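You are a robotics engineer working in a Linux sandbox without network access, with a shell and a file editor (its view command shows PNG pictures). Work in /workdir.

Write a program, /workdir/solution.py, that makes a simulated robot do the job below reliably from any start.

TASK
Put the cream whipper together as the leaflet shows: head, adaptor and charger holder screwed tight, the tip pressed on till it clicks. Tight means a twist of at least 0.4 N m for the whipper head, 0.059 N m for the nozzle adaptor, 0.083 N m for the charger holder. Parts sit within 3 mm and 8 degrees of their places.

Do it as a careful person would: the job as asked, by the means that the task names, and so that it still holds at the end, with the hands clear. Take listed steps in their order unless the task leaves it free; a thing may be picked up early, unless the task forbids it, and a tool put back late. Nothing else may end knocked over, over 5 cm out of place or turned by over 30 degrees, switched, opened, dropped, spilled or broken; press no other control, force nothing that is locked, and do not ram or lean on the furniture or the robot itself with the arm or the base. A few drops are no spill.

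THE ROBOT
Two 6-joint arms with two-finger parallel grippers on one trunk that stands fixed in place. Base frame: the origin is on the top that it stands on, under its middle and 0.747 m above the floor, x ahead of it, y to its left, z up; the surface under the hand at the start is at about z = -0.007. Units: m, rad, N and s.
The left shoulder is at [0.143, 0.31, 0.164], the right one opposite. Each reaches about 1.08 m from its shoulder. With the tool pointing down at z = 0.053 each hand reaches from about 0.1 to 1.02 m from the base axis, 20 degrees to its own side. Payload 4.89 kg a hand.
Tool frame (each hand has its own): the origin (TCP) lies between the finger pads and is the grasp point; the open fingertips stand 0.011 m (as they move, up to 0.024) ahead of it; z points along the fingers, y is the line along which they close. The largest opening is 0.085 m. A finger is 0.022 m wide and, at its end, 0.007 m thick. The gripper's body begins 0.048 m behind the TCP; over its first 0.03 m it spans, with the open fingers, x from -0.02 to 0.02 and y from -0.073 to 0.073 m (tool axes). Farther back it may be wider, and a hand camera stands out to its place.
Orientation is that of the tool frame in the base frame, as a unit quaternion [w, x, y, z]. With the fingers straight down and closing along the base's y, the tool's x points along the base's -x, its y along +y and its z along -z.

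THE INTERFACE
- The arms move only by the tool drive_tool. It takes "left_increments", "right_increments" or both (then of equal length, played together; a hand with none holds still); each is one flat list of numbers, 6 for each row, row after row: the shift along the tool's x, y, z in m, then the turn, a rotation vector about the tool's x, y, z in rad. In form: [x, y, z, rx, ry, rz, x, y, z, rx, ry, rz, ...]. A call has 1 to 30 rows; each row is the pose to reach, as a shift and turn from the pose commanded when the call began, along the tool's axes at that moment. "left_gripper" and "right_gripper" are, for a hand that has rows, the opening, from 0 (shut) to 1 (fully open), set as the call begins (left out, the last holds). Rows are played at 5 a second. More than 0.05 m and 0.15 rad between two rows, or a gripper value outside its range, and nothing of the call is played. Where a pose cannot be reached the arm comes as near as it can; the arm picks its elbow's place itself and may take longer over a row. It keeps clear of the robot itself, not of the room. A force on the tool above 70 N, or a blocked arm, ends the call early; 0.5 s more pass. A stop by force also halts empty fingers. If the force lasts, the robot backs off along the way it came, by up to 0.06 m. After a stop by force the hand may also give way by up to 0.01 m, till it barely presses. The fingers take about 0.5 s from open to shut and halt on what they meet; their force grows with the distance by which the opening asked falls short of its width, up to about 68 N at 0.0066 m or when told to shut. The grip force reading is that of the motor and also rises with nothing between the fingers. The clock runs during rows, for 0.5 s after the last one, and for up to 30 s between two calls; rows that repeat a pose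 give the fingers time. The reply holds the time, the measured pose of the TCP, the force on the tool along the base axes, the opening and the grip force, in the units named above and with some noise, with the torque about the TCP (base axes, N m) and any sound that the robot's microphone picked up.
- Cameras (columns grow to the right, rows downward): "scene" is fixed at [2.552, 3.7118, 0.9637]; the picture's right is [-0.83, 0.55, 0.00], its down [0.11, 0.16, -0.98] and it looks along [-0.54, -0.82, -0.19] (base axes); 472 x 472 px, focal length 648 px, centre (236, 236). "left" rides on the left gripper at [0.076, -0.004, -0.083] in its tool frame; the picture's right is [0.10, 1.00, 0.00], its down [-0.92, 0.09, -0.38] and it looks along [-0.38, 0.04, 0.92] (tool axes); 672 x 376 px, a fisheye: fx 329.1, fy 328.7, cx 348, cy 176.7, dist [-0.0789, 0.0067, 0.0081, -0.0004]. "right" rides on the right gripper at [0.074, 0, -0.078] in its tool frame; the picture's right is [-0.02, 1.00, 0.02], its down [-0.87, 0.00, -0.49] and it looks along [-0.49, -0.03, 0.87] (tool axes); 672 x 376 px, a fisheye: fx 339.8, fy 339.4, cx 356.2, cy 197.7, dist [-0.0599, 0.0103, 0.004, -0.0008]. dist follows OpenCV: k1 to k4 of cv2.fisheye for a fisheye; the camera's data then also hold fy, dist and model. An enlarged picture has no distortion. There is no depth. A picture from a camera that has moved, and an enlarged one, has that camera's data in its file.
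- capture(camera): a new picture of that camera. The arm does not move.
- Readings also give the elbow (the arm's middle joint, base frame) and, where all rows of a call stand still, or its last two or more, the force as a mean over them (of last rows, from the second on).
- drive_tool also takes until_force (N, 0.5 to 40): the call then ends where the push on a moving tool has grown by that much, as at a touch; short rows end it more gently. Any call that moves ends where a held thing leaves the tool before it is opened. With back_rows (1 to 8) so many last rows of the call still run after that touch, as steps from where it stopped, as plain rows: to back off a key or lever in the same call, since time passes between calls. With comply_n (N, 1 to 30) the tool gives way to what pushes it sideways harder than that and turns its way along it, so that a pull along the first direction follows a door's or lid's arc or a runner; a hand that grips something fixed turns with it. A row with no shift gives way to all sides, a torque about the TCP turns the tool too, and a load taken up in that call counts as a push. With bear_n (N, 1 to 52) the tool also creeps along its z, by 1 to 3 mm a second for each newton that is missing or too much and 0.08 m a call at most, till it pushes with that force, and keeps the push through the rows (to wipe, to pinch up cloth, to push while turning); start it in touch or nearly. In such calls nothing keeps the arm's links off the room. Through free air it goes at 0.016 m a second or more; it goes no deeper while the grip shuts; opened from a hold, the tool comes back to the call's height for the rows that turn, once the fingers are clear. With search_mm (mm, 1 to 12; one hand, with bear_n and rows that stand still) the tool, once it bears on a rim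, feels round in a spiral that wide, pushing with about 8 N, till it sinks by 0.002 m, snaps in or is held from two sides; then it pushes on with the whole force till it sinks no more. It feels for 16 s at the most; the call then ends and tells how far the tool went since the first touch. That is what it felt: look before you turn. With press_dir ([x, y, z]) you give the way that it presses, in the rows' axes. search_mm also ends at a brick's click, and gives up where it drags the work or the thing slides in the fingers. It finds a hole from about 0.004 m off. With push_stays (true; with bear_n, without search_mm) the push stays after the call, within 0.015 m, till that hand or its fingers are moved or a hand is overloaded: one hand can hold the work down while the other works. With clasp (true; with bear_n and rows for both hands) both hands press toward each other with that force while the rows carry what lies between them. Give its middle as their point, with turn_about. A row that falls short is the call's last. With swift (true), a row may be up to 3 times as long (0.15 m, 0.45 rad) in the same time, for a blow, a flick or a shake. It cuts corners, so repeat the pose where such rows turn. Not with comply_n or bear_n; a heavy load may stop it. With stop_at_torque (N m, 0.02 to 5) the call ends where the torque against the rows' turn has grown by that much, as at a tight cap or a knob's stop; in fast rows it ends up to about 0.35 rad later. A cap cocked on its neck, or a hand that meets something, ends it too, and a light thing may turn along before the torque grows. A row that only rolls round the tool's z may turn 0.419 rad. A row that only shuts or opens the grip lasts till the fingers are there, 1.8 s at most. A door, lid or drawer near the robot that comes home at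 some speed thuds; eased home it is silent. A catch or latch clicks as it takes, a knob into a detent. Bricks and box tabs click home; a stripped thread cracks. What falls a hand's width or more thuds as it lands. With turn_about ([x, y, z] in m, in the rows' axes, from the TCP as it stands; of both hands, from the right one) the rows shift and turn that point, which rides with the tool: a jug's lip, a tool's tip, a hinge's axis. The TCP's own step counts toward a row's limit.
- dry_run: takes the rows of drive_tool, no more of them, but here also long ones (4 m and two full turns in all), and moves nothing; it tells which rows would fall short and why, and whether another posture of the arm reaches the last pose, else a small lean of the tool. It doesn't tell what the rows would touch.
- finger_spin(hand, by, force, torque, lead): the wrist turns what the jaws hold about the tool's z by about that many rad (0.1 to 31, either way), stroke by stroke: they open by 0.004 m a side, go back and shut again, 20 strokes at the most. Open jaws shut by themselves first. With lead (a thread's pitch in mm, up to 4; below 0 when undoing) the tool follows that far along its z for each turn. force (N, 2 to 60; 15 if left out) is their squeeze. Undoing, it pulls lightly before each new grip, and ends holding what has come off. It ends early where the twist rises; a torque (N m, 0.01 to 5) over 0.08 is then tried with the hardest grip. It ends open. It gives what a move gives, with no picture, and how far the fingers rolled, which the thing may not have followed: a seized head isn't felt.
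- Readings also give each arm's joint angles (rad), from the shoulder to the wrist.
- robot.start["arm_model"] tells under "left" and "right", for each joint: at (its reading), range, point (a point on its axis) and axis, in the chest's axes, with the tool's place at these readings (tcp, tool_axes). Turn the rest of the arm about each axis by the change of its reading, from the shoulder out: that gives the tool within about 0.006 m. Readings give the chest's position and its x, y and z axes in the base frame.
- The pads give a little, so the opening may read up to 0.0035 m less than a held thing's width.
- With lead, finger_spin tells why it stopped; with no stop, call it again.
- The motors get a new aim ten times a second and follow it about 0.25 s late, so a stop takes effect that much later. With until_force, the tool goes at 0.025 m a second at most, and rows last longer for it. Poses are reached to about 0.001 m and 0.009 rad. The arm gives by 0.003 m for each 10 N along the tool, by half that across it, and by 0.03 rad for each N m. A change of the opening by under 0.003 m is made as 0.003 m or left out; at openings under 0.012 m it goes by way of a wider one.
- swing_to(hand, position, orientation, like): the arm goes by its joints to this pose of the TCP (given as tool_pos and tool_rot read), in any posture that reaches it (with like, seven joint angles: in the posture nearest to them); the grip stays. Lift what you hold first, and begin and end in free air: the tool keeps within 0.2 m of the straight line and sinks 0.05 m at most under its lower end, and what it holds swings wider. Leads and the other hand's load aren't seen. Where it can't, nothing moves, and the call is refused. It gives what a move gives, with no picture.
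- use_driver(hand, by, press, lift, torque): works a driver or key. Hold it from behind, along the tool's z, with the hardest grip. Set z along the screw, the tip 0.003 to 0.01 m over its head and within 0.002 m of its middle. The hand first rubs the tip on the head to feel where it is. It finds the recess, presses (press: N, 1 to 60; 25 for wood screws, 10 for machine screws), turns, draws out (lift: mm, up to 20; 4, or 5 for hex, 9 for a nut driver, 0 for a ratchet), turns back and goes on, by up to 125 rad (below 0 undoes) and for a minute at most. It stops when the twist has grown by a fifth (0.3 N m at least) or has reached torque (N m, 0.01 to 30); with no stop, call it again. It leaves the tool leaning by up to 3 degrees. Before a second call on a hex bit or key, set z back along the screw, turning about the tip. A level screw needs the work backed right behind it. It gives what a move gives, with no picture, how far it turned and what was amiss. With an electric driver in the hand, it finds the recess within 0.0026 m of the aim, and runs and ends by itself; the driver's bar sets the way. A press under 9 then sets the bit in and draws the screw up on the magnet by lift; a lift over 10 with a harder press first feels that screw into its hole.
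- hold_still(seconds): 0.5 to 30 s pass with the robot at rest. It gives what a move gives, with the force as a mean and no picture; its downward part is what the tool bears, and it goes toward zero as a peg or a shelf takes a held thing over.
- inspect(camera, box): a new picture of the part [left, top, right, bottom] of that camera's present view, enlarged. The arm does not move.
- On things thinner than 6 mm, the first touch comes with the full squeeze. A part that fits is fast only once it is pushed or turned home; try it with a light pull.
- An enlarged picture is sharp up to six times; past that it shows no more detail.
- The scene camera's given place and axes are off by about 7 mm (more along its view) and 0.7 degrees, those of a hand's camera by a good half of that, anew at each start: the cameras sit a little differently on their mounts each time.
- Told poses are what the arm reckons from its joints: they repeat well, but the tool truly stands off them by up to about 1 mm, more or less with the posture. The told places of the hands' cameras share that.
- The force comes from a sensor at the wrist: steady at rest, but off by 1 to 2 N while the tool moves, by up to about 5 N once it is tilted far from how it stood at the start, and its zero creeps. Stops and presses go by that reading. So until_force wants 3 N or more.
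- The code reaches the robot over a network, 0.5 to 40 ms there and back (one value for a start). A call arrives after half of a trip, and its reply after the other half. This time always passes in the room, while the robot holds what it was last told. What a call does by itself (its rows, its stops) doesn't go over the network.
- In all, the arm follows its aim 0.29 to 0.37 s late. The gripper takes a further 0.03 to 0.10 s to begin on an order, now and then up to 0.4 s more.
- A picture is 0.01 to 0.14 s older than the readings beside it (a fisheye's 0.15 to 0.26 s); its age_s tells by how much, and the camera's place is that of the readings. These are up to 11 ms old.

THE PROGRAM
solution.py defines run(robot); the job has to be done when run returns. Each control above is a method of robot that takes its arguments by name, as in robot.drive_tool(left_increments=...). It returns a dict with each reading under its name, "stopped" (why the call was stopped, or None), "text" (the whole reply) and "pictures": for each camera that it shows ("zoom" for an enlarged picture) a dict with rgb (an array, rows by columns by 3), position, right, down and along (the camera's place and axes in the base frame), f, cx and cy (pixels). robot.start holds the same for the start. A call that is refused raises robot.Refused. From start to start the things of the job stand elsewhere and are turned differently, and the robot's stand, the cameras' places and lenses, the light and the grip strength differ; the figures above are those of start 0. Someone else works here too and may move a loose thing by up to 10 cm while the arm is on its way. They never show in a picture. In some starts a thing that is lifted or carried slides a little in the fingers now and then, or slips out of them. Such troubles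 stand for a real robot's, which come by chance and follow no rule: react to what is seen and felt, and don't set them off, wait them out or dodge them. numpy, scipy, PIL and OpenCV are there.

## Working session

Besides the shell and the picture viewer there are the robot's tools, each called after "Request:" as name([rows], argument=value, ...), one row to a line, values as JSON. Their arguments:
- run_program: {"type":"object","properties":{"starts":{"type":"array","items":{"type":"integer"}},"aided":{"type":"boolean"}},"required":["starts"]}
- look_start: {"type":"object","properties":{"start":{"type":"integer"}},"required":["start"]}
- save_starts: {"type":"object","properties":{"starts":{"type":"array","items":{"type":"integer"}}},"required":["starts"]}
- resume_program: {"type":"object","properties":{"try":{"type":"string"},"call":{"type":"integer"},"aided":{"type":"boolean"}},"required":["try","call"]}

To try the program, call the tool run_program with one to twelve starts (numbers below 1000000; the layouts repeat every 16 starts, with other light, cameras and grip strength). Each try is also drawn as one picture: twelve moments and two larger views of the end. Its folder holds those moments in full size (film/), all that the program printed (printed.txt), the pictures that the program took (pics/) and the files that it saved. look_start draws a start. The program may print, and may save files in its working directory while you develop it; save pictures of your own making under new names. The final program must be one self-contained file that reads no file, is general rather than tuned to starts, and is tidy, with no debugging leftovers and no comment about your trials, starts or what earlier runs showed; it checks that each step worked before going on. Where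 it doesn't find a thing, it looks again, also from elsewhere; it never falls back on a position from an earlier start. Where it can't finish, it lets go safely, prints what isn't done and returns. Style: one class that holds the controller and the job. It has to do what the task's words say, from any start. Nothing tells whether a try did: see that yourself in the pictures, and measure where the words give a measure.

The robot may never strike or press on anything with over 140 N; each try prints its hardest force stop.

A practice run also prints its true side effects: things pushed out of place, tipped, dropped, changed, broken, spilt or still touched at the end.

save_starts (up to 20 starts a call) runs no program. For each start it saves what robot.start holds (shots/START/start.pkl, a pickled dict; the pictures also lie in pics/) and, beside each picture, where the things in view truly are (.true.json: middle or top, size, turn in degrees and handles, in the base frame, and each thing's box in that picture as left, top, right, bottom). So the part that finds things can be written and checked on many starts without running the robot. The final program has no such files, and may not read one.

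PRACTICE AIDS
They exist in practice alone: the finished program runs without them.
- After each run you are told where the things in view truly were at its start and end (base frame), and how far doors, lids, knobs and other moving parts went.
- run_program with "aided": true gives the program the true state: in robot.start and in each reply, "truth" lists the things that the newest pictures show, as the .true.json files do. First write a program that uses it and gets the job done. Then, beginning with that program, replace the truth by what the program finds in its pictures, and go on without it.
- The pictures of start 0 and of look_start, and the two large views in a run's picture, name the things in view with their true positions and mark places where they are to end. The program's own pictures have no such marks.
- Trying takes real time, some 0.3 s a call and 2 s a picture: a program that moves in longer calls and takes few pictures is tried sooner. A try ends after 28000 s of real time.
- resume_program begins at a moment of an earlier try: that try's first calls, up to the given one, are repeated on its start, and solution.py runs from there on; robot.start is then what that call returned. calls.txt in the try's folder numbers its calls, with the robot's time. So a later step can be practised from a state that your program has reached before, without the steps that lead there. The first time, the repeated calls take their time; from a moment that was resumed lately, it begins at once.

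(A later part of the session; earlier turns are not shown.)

```bash
cd /workdir; cat src/30_find.py
```

```text
    # ------------------------------------------------------------------ the survey of the table

    def look_round(self, hand, point):
        """Wide pictures to all sides, with the tool at a point."""
        views = []
        q = np.fmax.reduce(self.solve(hand, pose(point, -UP, heading(np.arange(3.0)))))
        for q[5] in np.linspace(-2.5, 2.5, 5) * (1 if self.joints(hand)[5] < 0 else -1):
            if self.travel(hand, q):
                self.rest()
                views.append(self.look(hand))
        return views

    def cover(self, view, balls):
        """The part of a wide picture that balls take up."""
        mask = np.zeros(view.size[::-1], np.uint8)
        rays = balls[:, :3] - view.camera[:3, 3]
        ahead = rays @ view.camera[:3, 2] > 0.13
        discs = pose(balls[ahead, :3], rays[ahead])
        ring = heading(np.arange(10) * np.pi / 5)
        rims = discs[:, None, :3, 3] + np.einsum("nij,kj->nki", discs[:, :3, :3], ring) * balls[ahead, 3, None, None]
        for rim in np.round(self.project(view, rims)).astype(np.int32):
            cv2.fillConvexPoly(mask, rim, 1)
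        return mask > 0

    def robot_cover(self, view):
        """The part of a wide picture that shows the robot, or nothing."""
        mask = self.cover(view, np.vstack([MAST] + [self.arm_balls(hand) for hand in HANDS])).astype(np.uint8)
        for low, high in self.hand_boxes(view.hand, view.opening)[:9]:
            points = placed(view.tool, grid(*np.linspace(low - MM, high + MM, 5).T))
            cv2.fillConvexPoly(mask, cv2.convexHull(self.project(view, points).astype(np.int32)), 1)
        rows, columns = np.indices(mask.shape)
        return (mask > 0) | (np.hypot(columns - view.lens["cx"], rows - view.lens["cy"]) > 0.49 * PICTURE[0])

    @staticmethod
    def bare(view):
        """Where a view shows the table's own colour."""
        red, blue, light = np.moveaxis(cv2.GaussianBlur(view.tone, (0, 0), 0.8), -1, 0)
        return (red > -0.09) & (red < 0.05) & (np.abs(blue) < 0.07) & (light > -0.6) & (light < 0.35)

    def gather(self, views, images, points):
        """At points, the mean of the views' images, and how many of the views see each point."""
        total, count = np.zeros(points.shape[:-1]), np.zeros(points.shape[:-1])
        for view, image in zip(views, images):
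            layers = np.dstack([image * view.clear, view.clear]).astype(np.float32)
            value, seen = np.moveaxis(self.sample(layers, self.project(view, points), outside=0), -1, 0)
            total, count = total + value, count + seen
        return total / np.maximum(count, 0.5), count

    def bare_map(self, views):
        return self.gather(views, [self.bare(view) for view in views], MAP + UP * self.table)[0]

    def on_map(self, image, points):
        return self.sample(image.astype(np.float32), (points - MAP[0, 0])[..., 1::-1] / CELL, outside=0)

    def rule_out(self, views, balls):
        """Leaves out of the views what is already accounted for."""
        for view in views:
            view.clear &= ~self.cover(view, balls + [0, 0, 0, 0.004])

    def find_leaflet(self, views):
        """Finds the leaflet's stand by its straight foot, with bare table before it and at both ends."""
        bare = self.bare_map(views)
        cells = np.dstack(np.meshgrid(np.arange(0, 0.8, CELL), np.arange(-0.8, 0.8, CELL), [self.table], indexing="ij"))
        best = None
        for angle in np.radians(np.arange(-100, 100, 1.5)):
            frame = motion(turn=UP * angle)
            turned = self.on_map(bare, placed(frame, cells))
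            strip, patch = ndimage.uniform_filter(turned, (5, 95)), ndimage.uniform_filter(turned, 5)
            ends = np.minimum(np.roll(patch, 62, 1), np.roll(patch, -62, 1))
            score = (np.roll(strip, 5, 0) - strip - np.roll(strip, -10, 0) + 0.5 * ends)[5:]
            row, column = np.unravel_index(np.argmax(score), score.shape)
            if best is None or score.max() > best[0]:
                covered = column - 65 + np.nonzero(turned[row + 6, column - 65:column + 66] < 0.3)[0]
                best = score.max(), frame[:3, 0], placed(frame, cells[row + 2, covered])
        score, back, foot = best
        if score < 0.7:
            raise RuntimeError("the leaflet is not in sight")
        width = np.linalg.norm(foot[-1] - foot[0])
        sheet = foot[0] + grid(np.linspace(0, 1, 22), np.linspace(0, 1, 17)) @ [foot[-1] - foot[0],
                                                                                 width * (0.44 * back + 0.63 * UP)]
        self.leaflet = np.column_stack([sheet + 0.008 * back, np.full(len(sheet), 0.016)])
        return back

    def find_table(self, views):
        """Finds how far the table reaches."""
        labels = ndimage.label(ndimage.binary_opening(self.bare_map(views) > 0.6, iterations=3))[0]
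        region = labels == 1 + np.argmax(np.bincount(labels.ravel())[1:])
        top = np.zeros(region.shape, np.uint8)
        cv2.fillConvexPoly(top, cv2.convexHull(np.argwhere(region)[:, ::-1].astype(np.int32)), 1)
        self.edge_distance = ndimage.distance_transform_edt(top) * CELL

    def find_wall(self, views, back):
        """Finds the wall behind the leaflet by the straight top of the table's dark raised rim."""
        points = MAP + UP * (self.table + RIM_HEIGHT)
        (red, count), (light, _) = (self.gather(views, [view.tone[..., i] for view in views], points) for i in (0, 2))
        rim = ndimage.binary_erosion(count > 0.5, iterations=4) & (red < 0.07) & (light < 0) & (light > -1.2)
        shade, best = light + 4 * red, 0
        for normal in heading(np.arctan2(back[1], back[0]) + np.linspace(-0.45, 0.45, 91)):
            rise = np.clip(self.on_map(shade, MAP[rim] + 0.02 * normal) - shade[rim], 0, 1.2) ** 2
            votes = np.histogram(MAP[rim] @ normal, np.arange(0.2, 1, CELL), weights=rise)[0]
            votes = ndimage.gaussian_filter1d(votes, 1.5)
            if votes.max() > best:
                best, self.walls = votes.max(), [(normal, 0.2 + CELL * np.argmax(votes) - 0.008)]

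    def find_clutter(self, views):
        """Fills with balls whatever else lies or stands on the table."""
        self.clutter = np.zeros((0, 4))
        images = [(view.tone[..., 0] > 0.07) | (view.tone[..., 2] < -0.7) for view in views]
        from_plates = ndimage.distance_transform_edt(self.floor(MAP) == self.table) * CELL
        in_reach = (np.linalg.norm(MAP, axis=2) < 0.78) & (MAP[..., 0] > -0.05)
        for height in (0.015, 0.058):
            share, count = self.gather(views, images, MAP + UP * (self.table + height))
            inside = in_reach & (self.edge_distance > 1.8 * height) & (from_plates > 0.8 * height)
            solid = ndimage.binary_opening((share > 0.75) & (count > 1.5) & inside)
            labels = ndimage.label(solid)[0]
            solid &= np.bincount(labels.ravel())[labels] > 35
            levels = self.table + np.arange(height - 0.005, 0, -0.012)
            points = MAP[::2, ::2][solid[::2, ::2]][:, None] + UP * levels[:, None]
            balls = np.insert(points.reshape(-1, 3), 3, 0.007, axis=1)
            self.clutter = np.vstack([self.clutter, balls])
            self.rule_out(views, balls)

    def sightings(self, name, views):
        """Points at which the views may show a part, the likeliest first."""
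        radius, length = self.radius(name), self.length(name)
        bare, count = self.gather(views, [self.bare(view) for view in views], MAP + UP * self.table)
        seen = (count > 0.5) & (self.floor(MAP) == self.table)
        apart = ndimage.uniform_filter(bare * seen, 30) / (ndimage.uniform_filter(1.0 * seen, 30) + 0.05)
        if name in ("bottle", "head"):
            images, heights = [~self.bare(view) for view in views], [length, 0.04]
        else:
            images = [ndimage.grey_closing(self.likeness(name, view.tone), 7) for view in views]
            heights = [min(radius, length), 0.7 * length]
        scores = []
        for height, weight in zip(heights, (1, 0.7)):
            share, count = self.gather(views, images, MAP + UP * (self.table + height))
            share = share * count / (count + 0.5)
            blur = min(radius, 0.02) * 0.55 / CELL
            scores.append(weight * (ndimage.gaussian_filter(share, blur) - ndimage.gaussian_filter(share, 3 * blur + 4)))
        score = np.max(scores, 0) * np.minimum(apart, 0.6) * (self.edge_distance > 0)
        score[self.floor(MAP) > self.table] *= 0.3
        peaks = (score == ndimage.maximum_filter(score, 15)) & (score > max(0.02, 0.3 * score.max()))
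        points = []
        for peak in np.argwhere(peaks)[np.argsort(-score[peaks])[:4]]:
            near = np.linalg.norm(MAP - MAP[tuple(peak)], axis=2) < max(length, 2 * radius) * 0.6
            weights = np.maximum(score[near] - 0.6 * score[tuple(peak)], 0)
            points.append(np.average(MAP[near], 0, weights) + UP * self.table)
        return points

    # ------------------------------------------------------------------ close looks

    def viewpoints(self, hand, point, height, without):
        """Two postures from which a camera sees a point from opposite sides, and how good they are."""
        lean, bearing, roll = grid([0, 0.35, 0.7], np.arange(8) * np.pi / 4, np.arange(12) * np.pi / 6)[84:].T
        along = heading(bearing) * np.tan(lean)[:, None] - UP
        frames = pose(point - along * height, along, heading(roll))
        q = self.solve(hand, frames)
        other_arm = self.standing_by(OTHER[hand], point)
        room = self.clearance(hand, q, np.vstack([self.surroundings(), other_arm]), OPEN)
        frames, q, lean, room = (values[room > 0.008] for values in (frames, q, lean, room))
        if len(q) < 2:
            return -np.inf, None
        rays = unit((frames @ self.mount[hand])[:, :3, 3] - point)
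        balls = np.vstack([self.surroundings(without), other_arm])
        nearest = np.clip(rays @ (balls[:, :3] - point).T, 0.03, height)[..., None] * rays[:, None]
        sight = (np.linalg.norm(point + nearest - balls[:, :3], axis=2) - balls[:, 3]).min(1)
        merit = 30 * np.minimum(room, 0.025) + 30 * np.minimum(sight, 0.02) - lean
        merit += self.random.normal(size=len(q)) * self.variety
        pairs = (merit[:, None] + merit - 0.5 * frames[:, :3, 0] @ frames[:, :3, 0].T
                 + 2 * np.minimum(np.linalg.norm(rays[:, None] - rays, axis=2), 0.5)
                 - 0.03 * (np.abs(q - self.joints(hand)).sum(1)[:, None] + np.abs(q[:, None] - q).sum(2)))
        return pairs.max(), q[list(np.unravel_index(np.argmax(pairs), pairs.shape))]

    def look_at(self, point, radius, height, without=()):
        """Enlarged pictures of a ball round a point from two sides, by the hand that gets there best."""
        options = [(*self.viewpoints(hand, point, height, without), hand) for hand in HANDS if not self.held[hand]]
        _, postures, hand = max(options, key=lambda option: option[0])
        if postures is None:
            raise RuntimeError("no camera gets near enough")
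        self.park(OTHER[hand], point)
        views = []
        for q in postures:
            self.go(hand, q, low=True)
            self.set_jaws(hand, OPEN)
            views.append(self.zoom(hand, point, radius))
        return views

    def attitudes(self, name):
        """The ways in which a part can come to rest, as frames with its middle over the origin."""
        ups = {"bottle": [UP, (1, 0, 0)], "gasket": [UP, -UP, (1, 0, 0), (0.4, 0, 1), (0.4, 0, -1)],
               "head": [UP, -UP, (0, 0.4, -1), (0, -0.4, -1), *heading(np.radians(np.arange(-30, 211, 30)))]}
        frames = []
        for up in ups.get(name, [UP, -UP, (1, 0, 0)]):
            frame = np.linalg.inv(pose(UP * self.length(name) / 2, up, (0.1, 1, 0.2)))
            frame = shifted(frame, -UP * self.lowest_point(name, frame))
            turns = 1 if name != "head" and abs(frame[2, 2]) > 0.99 else 18 if name in ("head", "gasket") else 60
            frames += [motion(turn=UP * angle) @ frame for angle in np.arange(turns) * 2 * np.pi / turns]
        return frames

    def edge_maps(self, name, view):
        """For eight directions, a reduced picture of how near an edge is that might be the part's."""
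        def reduced(image):
            return cv2.resize(image, None, fx=1 / 3, fy=1 / 3, interpolation=cv2.INTER_AREA)

        down, across = np.gradient(reduced(view.colour), axis=(0, 1))
        like = self.likeness(name, reduced(view.tone))
        weight = 1 if like is None else 0.2 + 0.8 * cv2.dilate(like, np.ones((5, 5)))
        maps = []
        for x, y, _ in heading(np.arange(8) * np.pi / 8):
            slope, askew = (np.linalg.norm(a * across + b * down, axis=2) for a, b in ((x, y), (y, -x)))
            strength = np.maximum(slope - 1.2 * askew - 1, 0)
            maps.append(cv2.GaussianBlur(cv2.dilate(weight * strength / (strength + 5), np.ones((3, 3))), (0, 0), 1.2))
        return np.pad(maps, ((0, 0), (1, 1), (1, 1)))

    def rough_matches(self, name, views, point):
        """The resting frames near a point in which a part's outline best matches the views' edges."""
        steps = np.arange(-15, 16) * 1.5 * MM
        shifts = grid(steps, steps, [0, 0.007, 0.014])
        maps = [self.edge_maps(name, view) for view in views]
        matches = []
        for frame in shifted(np.array(self.attitudes(name)), point):
            score = np.zeros(len(shifts))
            for view, edges in zip(views, maps):
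                points, tangents, _, _ = self.outline(self.solids(name), view, frame @ np.diag([MM * self.scale] * 3 + [1]))
                points, tangents = points[::2], tangents[::2]
                pixels = self.project(view, points)
                x, y = (self.project(view, points + 0.01 * tangents) - pixels).T
                direction = np.round(np.arctan2(-x, y) * 8 / np.pi).astype(int) % 8
                slopes = np.array([self.project(view, points + MM * axis) - pixels for axis in np.eye(3)]) / MM
                cells = np.clip((pixels + np.tensordot(shifts, slopes, 1) + 3.5) / 3, 0, view.size // 3 + 1).astype(int)
                score += edges[direction, cells[..., 1], cells[..., 0]].sum(1) / (len(points) + 10)
            score *= np.where(shifts[:, 2] > 0, 0.85, 1)
            matches.append((score.max(), shifted(frame, shifts[np.argmax(score)])))
        return [frame for _, frame in sorted(matches, key=lambda match: -match[0])[:4]]

    def refine(self, name, views, frame, loose=False, sizing=0.0):
        """Fits a part that rests on the table or, if loose, may lean on something."""
        turn = 0.08 if name == "head" or abs(frame[2, 2]) < 0.999 else 0
        spread = [2 * MM, 2 * MM, 2 * MM * loose, 0.1 * loose, 0.1 * loose, turn, sizing]
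        return self.fit_part(views, name, frame, pose(self.middle(name, frame)), spread)

    def recognise(self, name, views, point):
        """A part's frame near a point, the quality of its fit and its scale."""
        sizing = 0.03 if name == "gasket" and "bottle" not in self.parts else 0
        fits = [self.refine(name, views, frame, sizing=sizing) for frame in self.rough_matches(name, views, point)]
        flat = max(fits, key=lambda fit: fit[1] * (1 if self.lowest_point(name, fit[0]) < self.table + 3 * MM else 0.85))
        leaning = self.refine(name, views, flat[0], loose=True, sizing=sizing)
        height = self.lowest_point(name, leaning[0]) - self.table
        if height < -3 * MM or 0.8 * leaning[1] < flat[1]:
            return flat
        return shifted(leaning[0], -UP * height * (height < 3.5 * MM)), *leaning[1:]

    def examine(self, name, point, least=0.0):
        """Takes a close look at a place; gives how well the part shows there if better than least, else 0."""
        middle = point + UP * (0.07 if name == "bottle" else 0.015)
        try:
            views = self.look_at(middle, max(self.length(name) / 2, 1.2 * self.radius(name)) + 0.022, 0.15)
        except RuntimeError:
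            return 0.0
        frame, quality, scale = self.recognise(name, views, point)
        if quality < max(least, LEAST_FIT[name]):
            return 0.0
        self.scale = scale
        self.note(name, frame)
        return quality

    def find(self, name, views):
        """Examines the places where the views may show a part; tells whether it is at one of them."""
        best = 0.0
        for point in self.sightings(name, views):
            if best < 1.7 * LEAST_FIT[name]:
                best = max(best, self.examine(name, point, best))
        return best > 0

    def search(self, name):
        """Looks for a part where it was last, then from above that place, then from elsewhere."""
        lookouts = grid([0.15, 0.45], [-0.35, 0.0, 0.35], [0.38])
        lookouts[:, :2] += self.random.normal(size=(6, 2)) * 0.15 * self.variety
        if name in self.last_seen:
            last = self.last_seen[name]
            if last[2] < self.table + 0.03 and self.examine(name, np.r_[last[:2], self.table]):
                return True
            if self.hold is not None and name in SEATS:
                miss = last - self.seat(name, 2)
                if np.hypot(*miss[:2]) < 0.02 and miss[2] > -3 * MM and self.examine(name, self.seat(name, 2)):
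                    return True
            lookouts = np.vstack([np.r_[last[:2], 0.32], lookouts[np.argsort(np.linalg.norm(lookouts - last, axis=1))]])
        for point in lookouts:
            free = [hand for hand in HANDS if not self.held[hand]]
            hand = min(free, key=lambda hand: abs(from_shoulder(hand, point) - 0.55))
            self.park(OTHER[hand], point)
            self.set_jaws(hand, OPEN)
            views = self.look_round(hand, point)
            self.rule_out(views, self.surroundings())
            if len(views) > 1 and self.find(name, views):
                return True
        return False

    def note(self, name, frame):
        """Notes where a part is; what is fitted together moves as one."""
        self.parts[name] = frame
        if name in self.fitted:
            bottle = frame @ np.linalg.inv(self.fitted[name])
            self.parts.update({part: bottle @ local for part, local in self.fitted.items()})

    def forget(self, name):
        for part in self.fitted if name in self.fitted else [name]:
            frame = self.parts.pop(part)
            self.last_seen[part] = np.r_[self.middle(part, frame)[:2], self.lowest_point(part, frame)]

    def zoom_on(self, hand, name, frame):
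        self.rest()
        return self.zoom(hand, self.middle(name, frame), max(0.6 * self.length(name), 1.5 * self.radius(name)) + 0.008)

    def sight(self, hand, name):
        """Measures a part afresh from where the hand is, and makes sure that it has stayed in place."""
        before = self.parts[name]
        frame, quality, _ = self.refine(name, [self.zoom_on(hand, name, before)], before)
        if quality < LEAST_FIT[name] or np.linalg.norm(self.middle(name, frame) - self.middle(name, before)) > 5 * MM:
            self.forget(name)
            raise RuntimeError(f"the {name} is no longer where it was")
        self.note(name, frame)

    def measure(self, name):
        """Sees from two sides exactly where the top of the bottle, or the head on it, is."""
        frame = self.parts[name]
        top = placed(frame, UP * self.length(name))
        stacked = [part for part in self.parts if part in self.fitted or self.on_seat(part)]
        summit = max(self.parts[part][2, 3] + self.length(part) for part in stacked)
        views = self.look_at(top + UP * 0.01, 0.048, max(summit - top[2] + 0.03, 0.055), stacked)
        spread = [2 * MM, 2 * MM, 1.5 * MM, 0, 0, 0.1 * (name == "head"), 0]
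        starts = [frame @ motion(turn=UP * angle) for angle in (0, -0.35, 0.35)[:3 if name == "head" else 1]]
        frame, quality, _ = max((self.fit_part(views, name, start, pose(top), spread) for start in starts),
                                key=lambda fit: fit[1])
        if quality < 0.7 * LEAST_FIT[name]:
            raise RuntimeError(f"the {name} can't be made out")
        frame[2, 3] = self.parts[name][2, 3]
        self.note(name, frame)
```

```bash
cd /workdir; cat src/40_handle.py; cat dev/fk.sh; cat dev/pr.sh; cat dev/ed.py
```

```text
    # ------------------------------------------------------------------ choosing grips and places

    def room(self, hand, frames, balls, opening, closed=None):
        return self.clearance(hand, self.solve(hand, frames), balls, opening, closed, table_slack=0.01)

    def grips(self, name):
        """Tool frames that take a part as it lies, the kind of each grip, and how good it is."""
        frame, axis = self.parts[name], self.parts[name][:3, 2]
        lowest, first, last = np.array(GRIPS[name]) * MM * self.scale
        radius = self.radius(name)
        tip = self.fingertip(2 * radius)
        kinds = grid(np.radians(np.arange(0, 360, 15)), np.linspace(lowest, last, 5))
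        kind, roll = grid(np.arange(len(kinds)), np.radians(np.arange(0, 360, 15))).T
        kind, roll = kind.astype(int), roll[:, None]
        lean, height = kinds[kind, :1], kinds[kind, 1:]
        level = frame[:3, 0] if abs(axis[2]) > 0.7 else unit(np.cross(axis, UP))
        across = np.cos(roll) * level + np.sin(roll) * np.cross(axis, level)
        inward = np.cross(axis, across)
        along = np.sin(lean) * inward - np.cos(lean) * axis
        front = frame[:3, 3] + height * axis + 9 * MM * np.sin(lean) * inward
        keep = (along[:, 2] < -0.33) & (np.abs(across[:, 2]) < (0.72 if name == "head" else 0.3))
        if name == "head":
            keep &= np.abs(across @ frame[:3, 1]) < 0.75
        tools, kind = pose(front - tip * along, along, np.cross(across, along))[keep], kind[keep]
        corners = grid([-0.011, 0.011], [-radius - 0.016, radius + 0.016], [tip])
        bottom = (tools[:, 2, :3] @ corners.T).min(1) + tools[:, 2, 3]
        tools = shifted(tools, UP * np.maximum(self.lowest_point(name, frame) + 1.5 * MM - bottom, 0)[:, None])

        def in_tools(points):
            return np.einsum("nji,nkj->nki", tools[:, :3, :3], points - tools[:, None, :3, 3])

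        line = in_tools(placed(frame, np.linspace(first, last, 30)[:, None] * UP))
        on_pad = (np.abs(line[..., 0]) < 0.011) & (line[..., 2] < tip - MM) & (line[..., 2] > tip - 0.037)
        contact = on_pad.mean(1) * (last - first)
        balls = self.part_balls(name, frame)
        local = in_tools(balls[:, :3])
        on_palm = np.any((np.abs(local[..., 0]) < 0.02 + balls[:, 3]) & (local[..., 2] - balls[:, 3] < -0.046), 1)
        merit = (np.minimum(contact / min(last - first, 0.018), 1) - 0.5 * (1 + tools[:, 2, 2])
                 - np.abs(tools[:, 2, 1]) + 0.3 * np.minimum(tools[:, :3, 0] @ axis, 0))
        if name == "head":
            merit -= 0.3 * np.abs(tools[:, :3, 1] @ frame[:3, 1])
        keep = (contact > min(5 * MM, 0.4 * (last - first))) & ~on_palm
        return tools[keep], kind[keep], merit[keep]

    def end_grips(self, name):
        """As grips, but with the fingers on the two ends of a lying part: for where there is no room beside it."""
        frame, axis = self.parts[name], self.parts[name][:3, 2]
        kinds = grid(np.radians(np.arange(-45, 46, 15)), [0, -7 * MM, 7 * MM])
        kind, sign = grid(np.arange(len(kinds)), (1, -1)).T
        lean, offset = kinds[kind.astype(int)].T
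        side = unit(np.cross(axis, UP))
        along = np.outer(np.sin(lean), side) - np.outer(np.cos(lean), np.cross(side, axis))
        front = self.middle(name, frame) + np.outer(offset, side)
        front[:, 2] = self.lowest_point(name, frame) + 2 * MM + 0.011 * np.abs(np.sin(lean)) + 0.03 * abs(axis[2])
        tools = pose(front - self.fingertip(self.length(name)) * along, along, np.cross(np.outer(sign, axis), along))
        return tools, kind, -2 - np.abs(lean) - 60 * np.abs(offset)

    def lengthwise(self, name, tool):
        return abs(tool[:3, 1] @ self.parts[name][:3, 2]) > 0.7

    def span(self, name, tool):
        """How wide a part is between the fingers."""
        return self.length(name) if self.lengthwise(name, tool) else 2 * self.radius(name)

    def lowest_point(self, name, frame):
        heights = []
        for solid, local in self.solids(name):
            axis, foot = frame[:3, :3] @ local[:3, 2], placed(frame, local[:3, 3] * MM * self.scale)
            heights.append(foot[2] + np.min(self.profile(solid) @ [-np.hypot(*axis[:2]), axis[2]]))
        return min(heights)

    def free_grips(self, hand, name, balls, by_ends=False):
        """Of each kind of grip the best one for which there is room, best first: (score, kind, tool frame)."""
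        tools, kinds, merit = self.end_grips(name) if by_ends else self.grips(name)
        width = self.length(name) if by_ends else 2 * self.radius(name)
        room = np.minimum(self.room(hand, tools, balls, width + JAW_PLAY, width),
                          self.room(hand, shifted(tools, UP * self.hover(name)), balls, width + 2 * JAW_PLAY))
        roll = np.abs(np.nan_to_num(self.solve(hand, tools)[:, 5]))
        score = merit + np.minimum(room, 0.01) * 100 - 0.05 * roll + self.random.normal(size=len(tools)) * self.variety
        best = {}
        for i in np.argsort(-score):
            if room[i] > 0.001:
                best.setdefault(kinds[i], (score[i], kinds[i], tools[i]))
        return list(best.values())

    def hover(self, name):
        """How far above its grip the hand waits to look at a part."""
        return 0.07 if name in ("bottle", "head") else 0.05

    def seat(self, name, stage):
        """Where a part's foot is when it can first touch (stage 0), rests by itself (1) or is home (2)."""
        base, offset, *heights = SEATS[name]
        frame = self.parts[base] if base in self.fitted else pose(self.seat(base, 2))
        return placed(frame, np.array([offset, 0, heights[stage]]) * MM * self.scale)

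    def on_seat(self, name):
        frame = self.parts[name]
        miss = frame[:3, 3] - self.seat(name, 1)
        upright, aside, above = (0.87, 6, 11) if name == "gasket" else (0.985, 3, 8)
        return frame[2, 2] > upright and np.hypot(*miss[:2]) < aside * MM and -15 * MM < miss[2] < above * MM

    def choose_place(self, hand, name, grip, q, other_arm, least_room):
        """The best frame in which a hand, coming from q, holds a part on its seat: (score, frame)."""
        balls = np.vstack([self.surroundings([name]), other_arm])
        at_seat = np.vstack([self.surroundings([name, "bottle", "gasket"]), other_arm])
        places = pose(self.seat(name, 1), UP, heading(np.radians(np.arange(0, 360, 10)))) @ np.linalg.inv(grip)
        lowest = shifted(places, UP * 4 * MM * (name == "piston"))
        lift, width = self.seat(name, 0) - self.seat(name, 1) + UP * 0.02, 2 * self.radius(name)
        room = np.minimum(self.room(hand, lowest, at_seat, width + JAW_PLAY, width),
                          self.room(hand, shifted(places, lift), balls, width + JAW_PLAY))
        apart = self.room(hand, places, other_arm, width + JAW_PLAY)
        there = self.solve(hand, places)
        effort = np.abs(there - q).max(1) + np.abs(there[:, 4] - np.pi / 2)
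        if name == "head":
            effort += 4 * np.maximum(3 - self.roll_left(hand, there), 0)
        score = 100 * np.minimum(room - 0.01, 0) + 50 * np.minimum(apart - 0.035, 0) - 0.08 * effort
        score = np.where(room > least_room, score, -np.inf)
        return score.max(), places[np.argmax(score)]

    def choose_pick(self, hand, name, other_arm):
        """The best grip with which a hand can take a part straight to its seat, or None."""
        best, chosen = -np.inf, None
        for score, kind, pick in self.free_grips(hand, name, np.vstack([self.surroundings([name]), other_arm])):
            if score > best + 0.1 and (kind == 0 or name not in ("gasket", "head")):
                grip = np.linalg.inv(pick) @ self.parts[name]
                score += self.choose_place(hand, name, grip, self.solve(hand, pick), other_arm, 1.5 * MM)[0]
                if score > best:
                    best, chosen = score, pick
        return chosen

    def free_spots(self, balls):
        """Points on the table, and how much room there is round each."""
        spots = grid(np.arange(0.1, 0.7, 0.035), np.arange(-0.56, 0.57, 0.035), [self.table])
        balls = np.vstack([MAST, balls])
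        low = balls[balls[:, 2] < self.table + 0.3]
        room = [(np.linalg.norm(spots[:, None, :2] - low[:, :2], axis=2) - low[:, 3]).min(1),
                self.on_map(self.edge_distance, spots) - 0.04]
        return spots, np.min(room + [distance - spots @ normal for normal, distance in self.walls], 0)

    def handy_spots(self, name):
        """Roomy points on the table, near both arms, from which the working hand can take a part any way round."""
        balls = np.vstack([self.surroundings([name]), self.helping_arm()])
        spots, room = self.free_spots(balls)
        stretch = np.max([np.abs(from_shoulder(hand, spots) - 0.58) for hand in HANDS], 0)
        merit = np.minimum(room, 0.1) - 0.2 * np.maximum(stretch, 0.08)
        merit += self.random.normal(size=len(spots)) * (0.005 + 0.03 * self.variety)
        if self.hold is not None:
            for index in np.nonzero(room > 0.035)[0]:
                merit[index] += 0.15 * (self.room_to_turn(self.worker, spots[index] + UP * 0.06, 0.1, balls, 0.05) > 0.003)
        return spots[np.argsort(-merit)[:8]]

    def can_raise(self, name, frames):
        """Whether the working hand can lean in over the top end of a part that lies in each of the frames."""
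        tools = pose(frames[:, :3, 3] + UP * 0.015, -0.8 * frames[:, :3, 2] - 0.6 * UP, (0.01, 0, 1))
        tools = shifted(tools, frames[:, :3, 2] * self.length(name))
        balls = np.vstack([self.surroundings([name]), self.helping_arm()])
        return self.room(self.worker, tools, balls, 2 * self.radius(name) + JAW_PLAY) > 0.005

    def ways_down(self, name, pick):
        """The ways to turn a gripped part before it is put down at the origin: (cost, motion)."""
        frame = self.parts[name]
        found = [(4, np.eye(4))]
        if not self.lengthwise(name, pick):
            tilts = np.append(np.radians(TILTS[name]), np.arccos(np.clip(frame[2, 2], -1, 1)))
            upright = np.linalg.inv(self.gripped(name, pick))
            found = [(rank + 3 * (tilt > 1.5 and rank > 0), motion(turn=(0, angle, 0)) @ upright)
                     for rank, tilt in enumerate(tilts) for angle in {tilt, -tilt}]
        return [(cost, shifted(turn, -np.r_[self.middle(name, turn @ frame)[:2], self.lowest_point(name, turn @ frame)]))
                for cost, turn in found if (turn @ pick)[2, 2] < 0.01]

    def choose_move(self, name, spots, hands):
        """The best way to put a part down at one of the spots, as near upright as can be: (hand, pick, place)."""
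        frame = self.parts[name]
        spot, bearing = grid(np.arange(len(spots)), np.radians(np.arange(0, 360, 20))).T
        stands = pose(spots[spot.astype(int)], UP, heading(bearing))
        best, chosen = -np.inf, None
        for hand in hands:
            balls = np.vstack([self.surroundings([name]), self.standing_by(OTHER[hand], frame[:3, 3])])
            grips = self.free_grips(hand, name, balls)
            if abs(frame[2, 2]) < 0.3 and name not in ("bottle", "head"):
                grips += self.free_grips(hand, name, balls, by_ends=True)
            options = [(score - cost, pick, turn) for score, _, pick in grips for cost, turn in self.ways_down(name, pick)]
            for score, pick, turn in sorted(options, key=lambda option: -option[0]):
                if score < best + 0.1:
                    break
                places, width = stands @ turn @ pick, self.span(name, pick)
                there = self.solve(hand, places)
                room = np.minimum(self.clearance(hand, there, balls, width + JAW_PLAY, width, table_slack=0.002),
                                  self.room(hand, shifted(places, UP * self.hover(name)), balls, width + JAW_PLAY))
                effort = np.abs(there - self.solve(hand, pick)).max(1) + np.abs(there[:, 4] - np.pi / 2)
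                total = np.where(room > 0.001, score + 100 * np.minimum(room - 0.01, 0) - 0.08 * effort, -np.inf)
                if abs((turn @ frame)[2, 2]) < 0.3 and name != "gasket" and self.hold is not None:
                    total -= 1.5 * ~self.can_raise(name, stands @ turn @ frame)
                if total.max() > best:
                    best, chosen = total.max(), (hand, pick, places[np.argmax(total)])
        return chosen

    def choose_drag(self, name):
        """The best way to draw a part into the open with the fingertips on its top: (hand, tool frame, shift)."""
        own, others = self.part_balls(name, self.parts[name]), self.surroundings([name])
        others = np.vstack([others, MAST] + [beads(*np.outer([0, 1], UP * 0.1) + SHOULDER * MIRROR[hand] * [1, 1, 0], 0.12)
                                             for hand in HANDS])
        shifts = heading(np.arange(24) * np.pi / 12) * 0.06
        gaps = np.array([[(cdist(own[:, :3] + shift * part, others[:, :3]) - own[:, 3:] - others[:, 3]).min()
                          for part in (0.2, 0.5, 1, 1.5)] for shift in shifts])
        merit = gaps.sum(1) + 10 * np.minimum(gaps, 0).sum(1) + self.random.normal(size=24) * 0.03 * self.variety
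        shift = shifts[np.argmax(merit + np.minimum(self.on_map(self.edge_distance, own[0, :3] + 2 * shifts), 0.05) * 4)]
        crest = own[own[:, 2] + own[:, 3] > np.max(own[:, 2] + own[:, 3]) - MM]
        crest = crest[np.argsort(crest[:, :3] @ shift)[len(crest) * 2 // 3]]
        lean, bearing, roll = grid([0, 0.35, 0.7, 1.0], np.arange(12) * np.pi / 6, np.arange(12) * np.pi / 6)[132:].T
        tools = pose(crest[:3] + UP * crest[3] - 0.05 * shift, heading(bearing) * np.tan(lean)[:, None] - UP, heading(roll))
        slope = tools[:, 2, :2]
        corners = np.column_stack([-np.sign(slope) * (np.abs(slope) > 0.1) * [0.011, 0.007],
                                   np.full(len(tools), self.fingertip(0.0))])
        tools = shifted(tools, -np.einsum("nij,nj->ni", tools[:, :3, :3], corners))
        best, chosen = -np.inf, None
        for hand in HANDS:
            balls = np.vstack([self.surroundings([name]), self.standing_by(OTHER[hand], self.parts[name][:3, 3])])
            room = np.min([self.room(hand, shifted(tools, offset), balls, 0.0)
                           for offset in (0, shift / 2, shift, UP * 0.03, shift + UP * 0.03)], 0)
            score = np.where(room > 0, 100 * np.minimum(room, 0.008) - np.abs(slope).sum(1), -np.inf)
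            score += self.random.normal(size=len(tools)) * self.variety
            if score.max() > best:
                best, chosen = score.max(), (hand, tools[np.argmax(score)], shift)
        return chosen

    def gripped(self, name, tool):
        """A part's frame, turned about its axis so that y is the line along which the fingers close."""
        frame = self.parts[name]
        return pose(frame[:3, 3], frame[:3, 2], np.cross(tool[:3, 1], frame[:3, 2]))

    def holds(self, hand, sites, loose):
        """Postures in which an arm can steady the bottle at one of the sites: (merit, the site's index, joints)."""
        balls = np.vstack([self.surroundings(self.fitted), self.standing_by(OTHER[hand])])
        index, bearing, flip = grid(np.arange(len(sites)), np.radians(np.arange(0, 360, 12)), (1, -1)).T
        index, along = index.astype(int), heading(bearing)
        frames = pose(sites[index] + UP * HOLD_HEIGHT - along * HOLD_SHORT, along, UP)
        q, before = self.solve(hand, frames, flip), self.solve(hand, shifted(frames, -along * STAND_OFF), flip)
        room = np.minimum(self.clearance(hand, q, balls, OPEN, 2 * self.radius("bottle")),
                          self.clearance(hand, before, balls, OPEN))
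        index, along, q, room = (values[room > 0.006] for values in (index, along, q, room))
        limbs = [(sites[index], sites[index] - 0.3 * along)] + [link[:2] for link in self.skeleton(hand, q)[1]]
        apart = np.min([plan_distance(loose, a, b) for a, b in limbs], 0)
        merit = (50 * np.minimum(room, 0.014) + 6 * np.minimum(apart - 0.17, 0).sum(1)
                 - np.abs(from_shoulder(OTHER[hand], sites[index]) - 0.55) - 3 * np.maximum(from_shoulder(hand, sites[index]) - 0.7, 0)
                 + 0.3 * np.abs(np.sin(q[:, 4])) + self.random.normal(size=len(q)) * self.variety)
        return zip(merit, index, q)

    def room_to_turn(self, hand, point, rise, balls, opening):
        """The room that a hand has while it points down and turns round, at a point and a little way above it."""
        outward = unit((point - SHOULDER * MIRROR[hand]) * [1, 1, 0])
        points = np.array([point - 0.02 * outward, point + 0.03 * outward + rise * UP])
        q = self.solve(hand, pose(points[:, None], -UP, heading(np.radians(np.arange(0, 360, 15)))))
        q = q[~np.isnan(q[:, 0])]
        return self.clearance(hand, q, balls, opening).min() if len(q) >= 42 else -1.0

    def before_hold(self, hand, hold):
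        """The posture from which a hand goes straight on to its hold on the bottle."""
        return self.straight_line(hand, hold, -self.skeleton(hand, hold)[0][0, :3, 2] * STAND_OFF)[-1]

    def choose_site(self):
        """Chooses the helping hand, where the bottle is to stand, and how it is steadied there."""
        bottle = self.parts["bottle"]
        names = [name for name in self.parts if name not in self.fitted]
        loose = np.reshape([self.middle(name, self.parts[name]) for name in names], (-1, 3))
        spots, room = self.free_spots(self.surroundings(self.fitted))
        here = np.r_[bottle[:2, 3], self.table]
        sites = np.vstack([here, spots[(room > 0.06) & (len(self.fitted) == 1)]])
        moved = (np.arange(len(sites)) > 0) | (bottle[2, 2] < 0.99)
        cramped = np.maximum(0.15 - cdist(sites, np.vstack([self.leaflet, MAST])[:, :3]).min(1), 0)
        cost = 0.8 * moved + np.linalg.norm(sites - here, axis=1) + 8 * cramped
        options, out_of_reach = [], {}
        for hand in HANDS:
            out_of_reach[hand] = sum(not self.free_grips(OTHER[hand], name, self.surroundings([name])) for name in names)
            options += [(merit - cost[index] - out_of_reach[hand], hand, index, q)
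                        for merit, index, q in self.holds(hand, sites, loose)]
        best, weighed = -np.inf, []
        for merit, hand, index, q in sorted(options, key=lambda option: -option[0]):
            if merit <= best or len(weighed) >= 12:
                break
            if any(hand == earlier and np.abs(q - other).max() < 0.3 for earlier, other in weighed):
                continue
            arm = self.arm_balls(hand, q, 2 * self.radius("bottle"))
            top = sites[index] + UP * 0.138 * self.scale
            if (self.room_to_turn(OTHER[hand], top, 0.15, self.surroundings(self.fitted), OPEN) < 0.01
                    or self.room_to_turn(OTHER[hand], top + UP * 0.015, 0.135, arm, 0.075) < 0.002):
                continue
            weighed.append((hand, q))
            if moved[index] and not self.choose_move("bottle", sites[[index]], HANDS):
                continue
            self.note("bottle", pose(sites[index]) if moved[index] else bottle)
            merit += out_of_reach[hand] - sum(self.choose_pick(OTHER[hand], name, arm) is None for name in names)
            balls = np.vstack([self.surroundings(), self.standing_by(OTHER[hand])])
            self.note("bottle", bottle)
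            if merit > best and self.plan(hand, self.parking(hand), self.before_hold(hand, q), balls) is not None:
                best, self.helper, self.worker, self.site, self.hold = merit, hand, OTHER[hand], sites[index], q
        return best > -np.inf
#!/bin/bash
cd /workdir/dev; export OMP_NUM_THREADS=1 OPENBLAS_NUM_THREADS=1
(timeout ${T:-560} python3 fake.py 0 "$@" > /tmp/f0.txt 2>&1 & timeout ${T:-560} python3 fake.py 1 "$@" > /tmp/f1.txt 2>&1; wait)
cat /tmp/f0.txt /tmp/f1.txt | sed 's/relocate<relocate<//g; s/<add\]/]/g; s/067_start//; s/| reloc bottle -> ([^)]*) 1.0//' > /tmp/f.txt
#!/bin/bash
# pr.sh RUN [from to [width]]
cat /workdir/runs/$1/log.txt | sed "s/'stops so far: [^']*'\(, \)\?//; s/'hardest press of base[^']*'\(, \)\?//" | sed 's/; the commanded pose[^]]*//; s/drive_tool //; s/stopped in row/STOP/; s/_gripper/_g/; s/\([0-9]\.[0-9]\{4\}\)[0-9]*/\1/g; s/the force on the tool changed by as much as was asked/force/; s/the torque grew by the amount asked/torque/; s/ (left hand)//; s/ (right hand)//; s/, /,/g; s/np.float64//; s/stopped: the twist at the wrist rose to the torque asked for/TWISTSTOP/; s/RuntimeError//; s/ hand out of reach,approached as far as the arm can//' | grep -v "{} \[\]\|_g': 0.0} \[\]\|until_force': 6} \[\]" | awk -v a=${2:-0} -v b=${3:-99999} '{n=substr($1,2)+0} n>=a&&n<=b' | cut -c1-${4:-200}
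def sub(path, old, new, count=1):
    s=open(path).read(); assert old in s, (path, old[:70]); open(path,'w').write(s.replace(old,new,count))
def redef(path, name, text):
    """replace a method (with its decorator) by text"""
    import re
    s=open(path).read(); m=re.search(r'(    @staticmethod\n)?    def '+name+r'\(.*?(?=\n    (def |@|# ---)|\n\ndef |\Z)',s,re.S); assert m,name
    open(path,'w').write(s[:m.start()]+(text.strip('\n')+'\n' if text.strip() else '')+s[m.end()+(0 if text.strip() else 1):])
H,R,V,F,A,C,J=('/workdir/src/'+n+'.py' for n in ('00_head','10_robot','20_vision','30_find','40_handle','45_act','50_job'))
```

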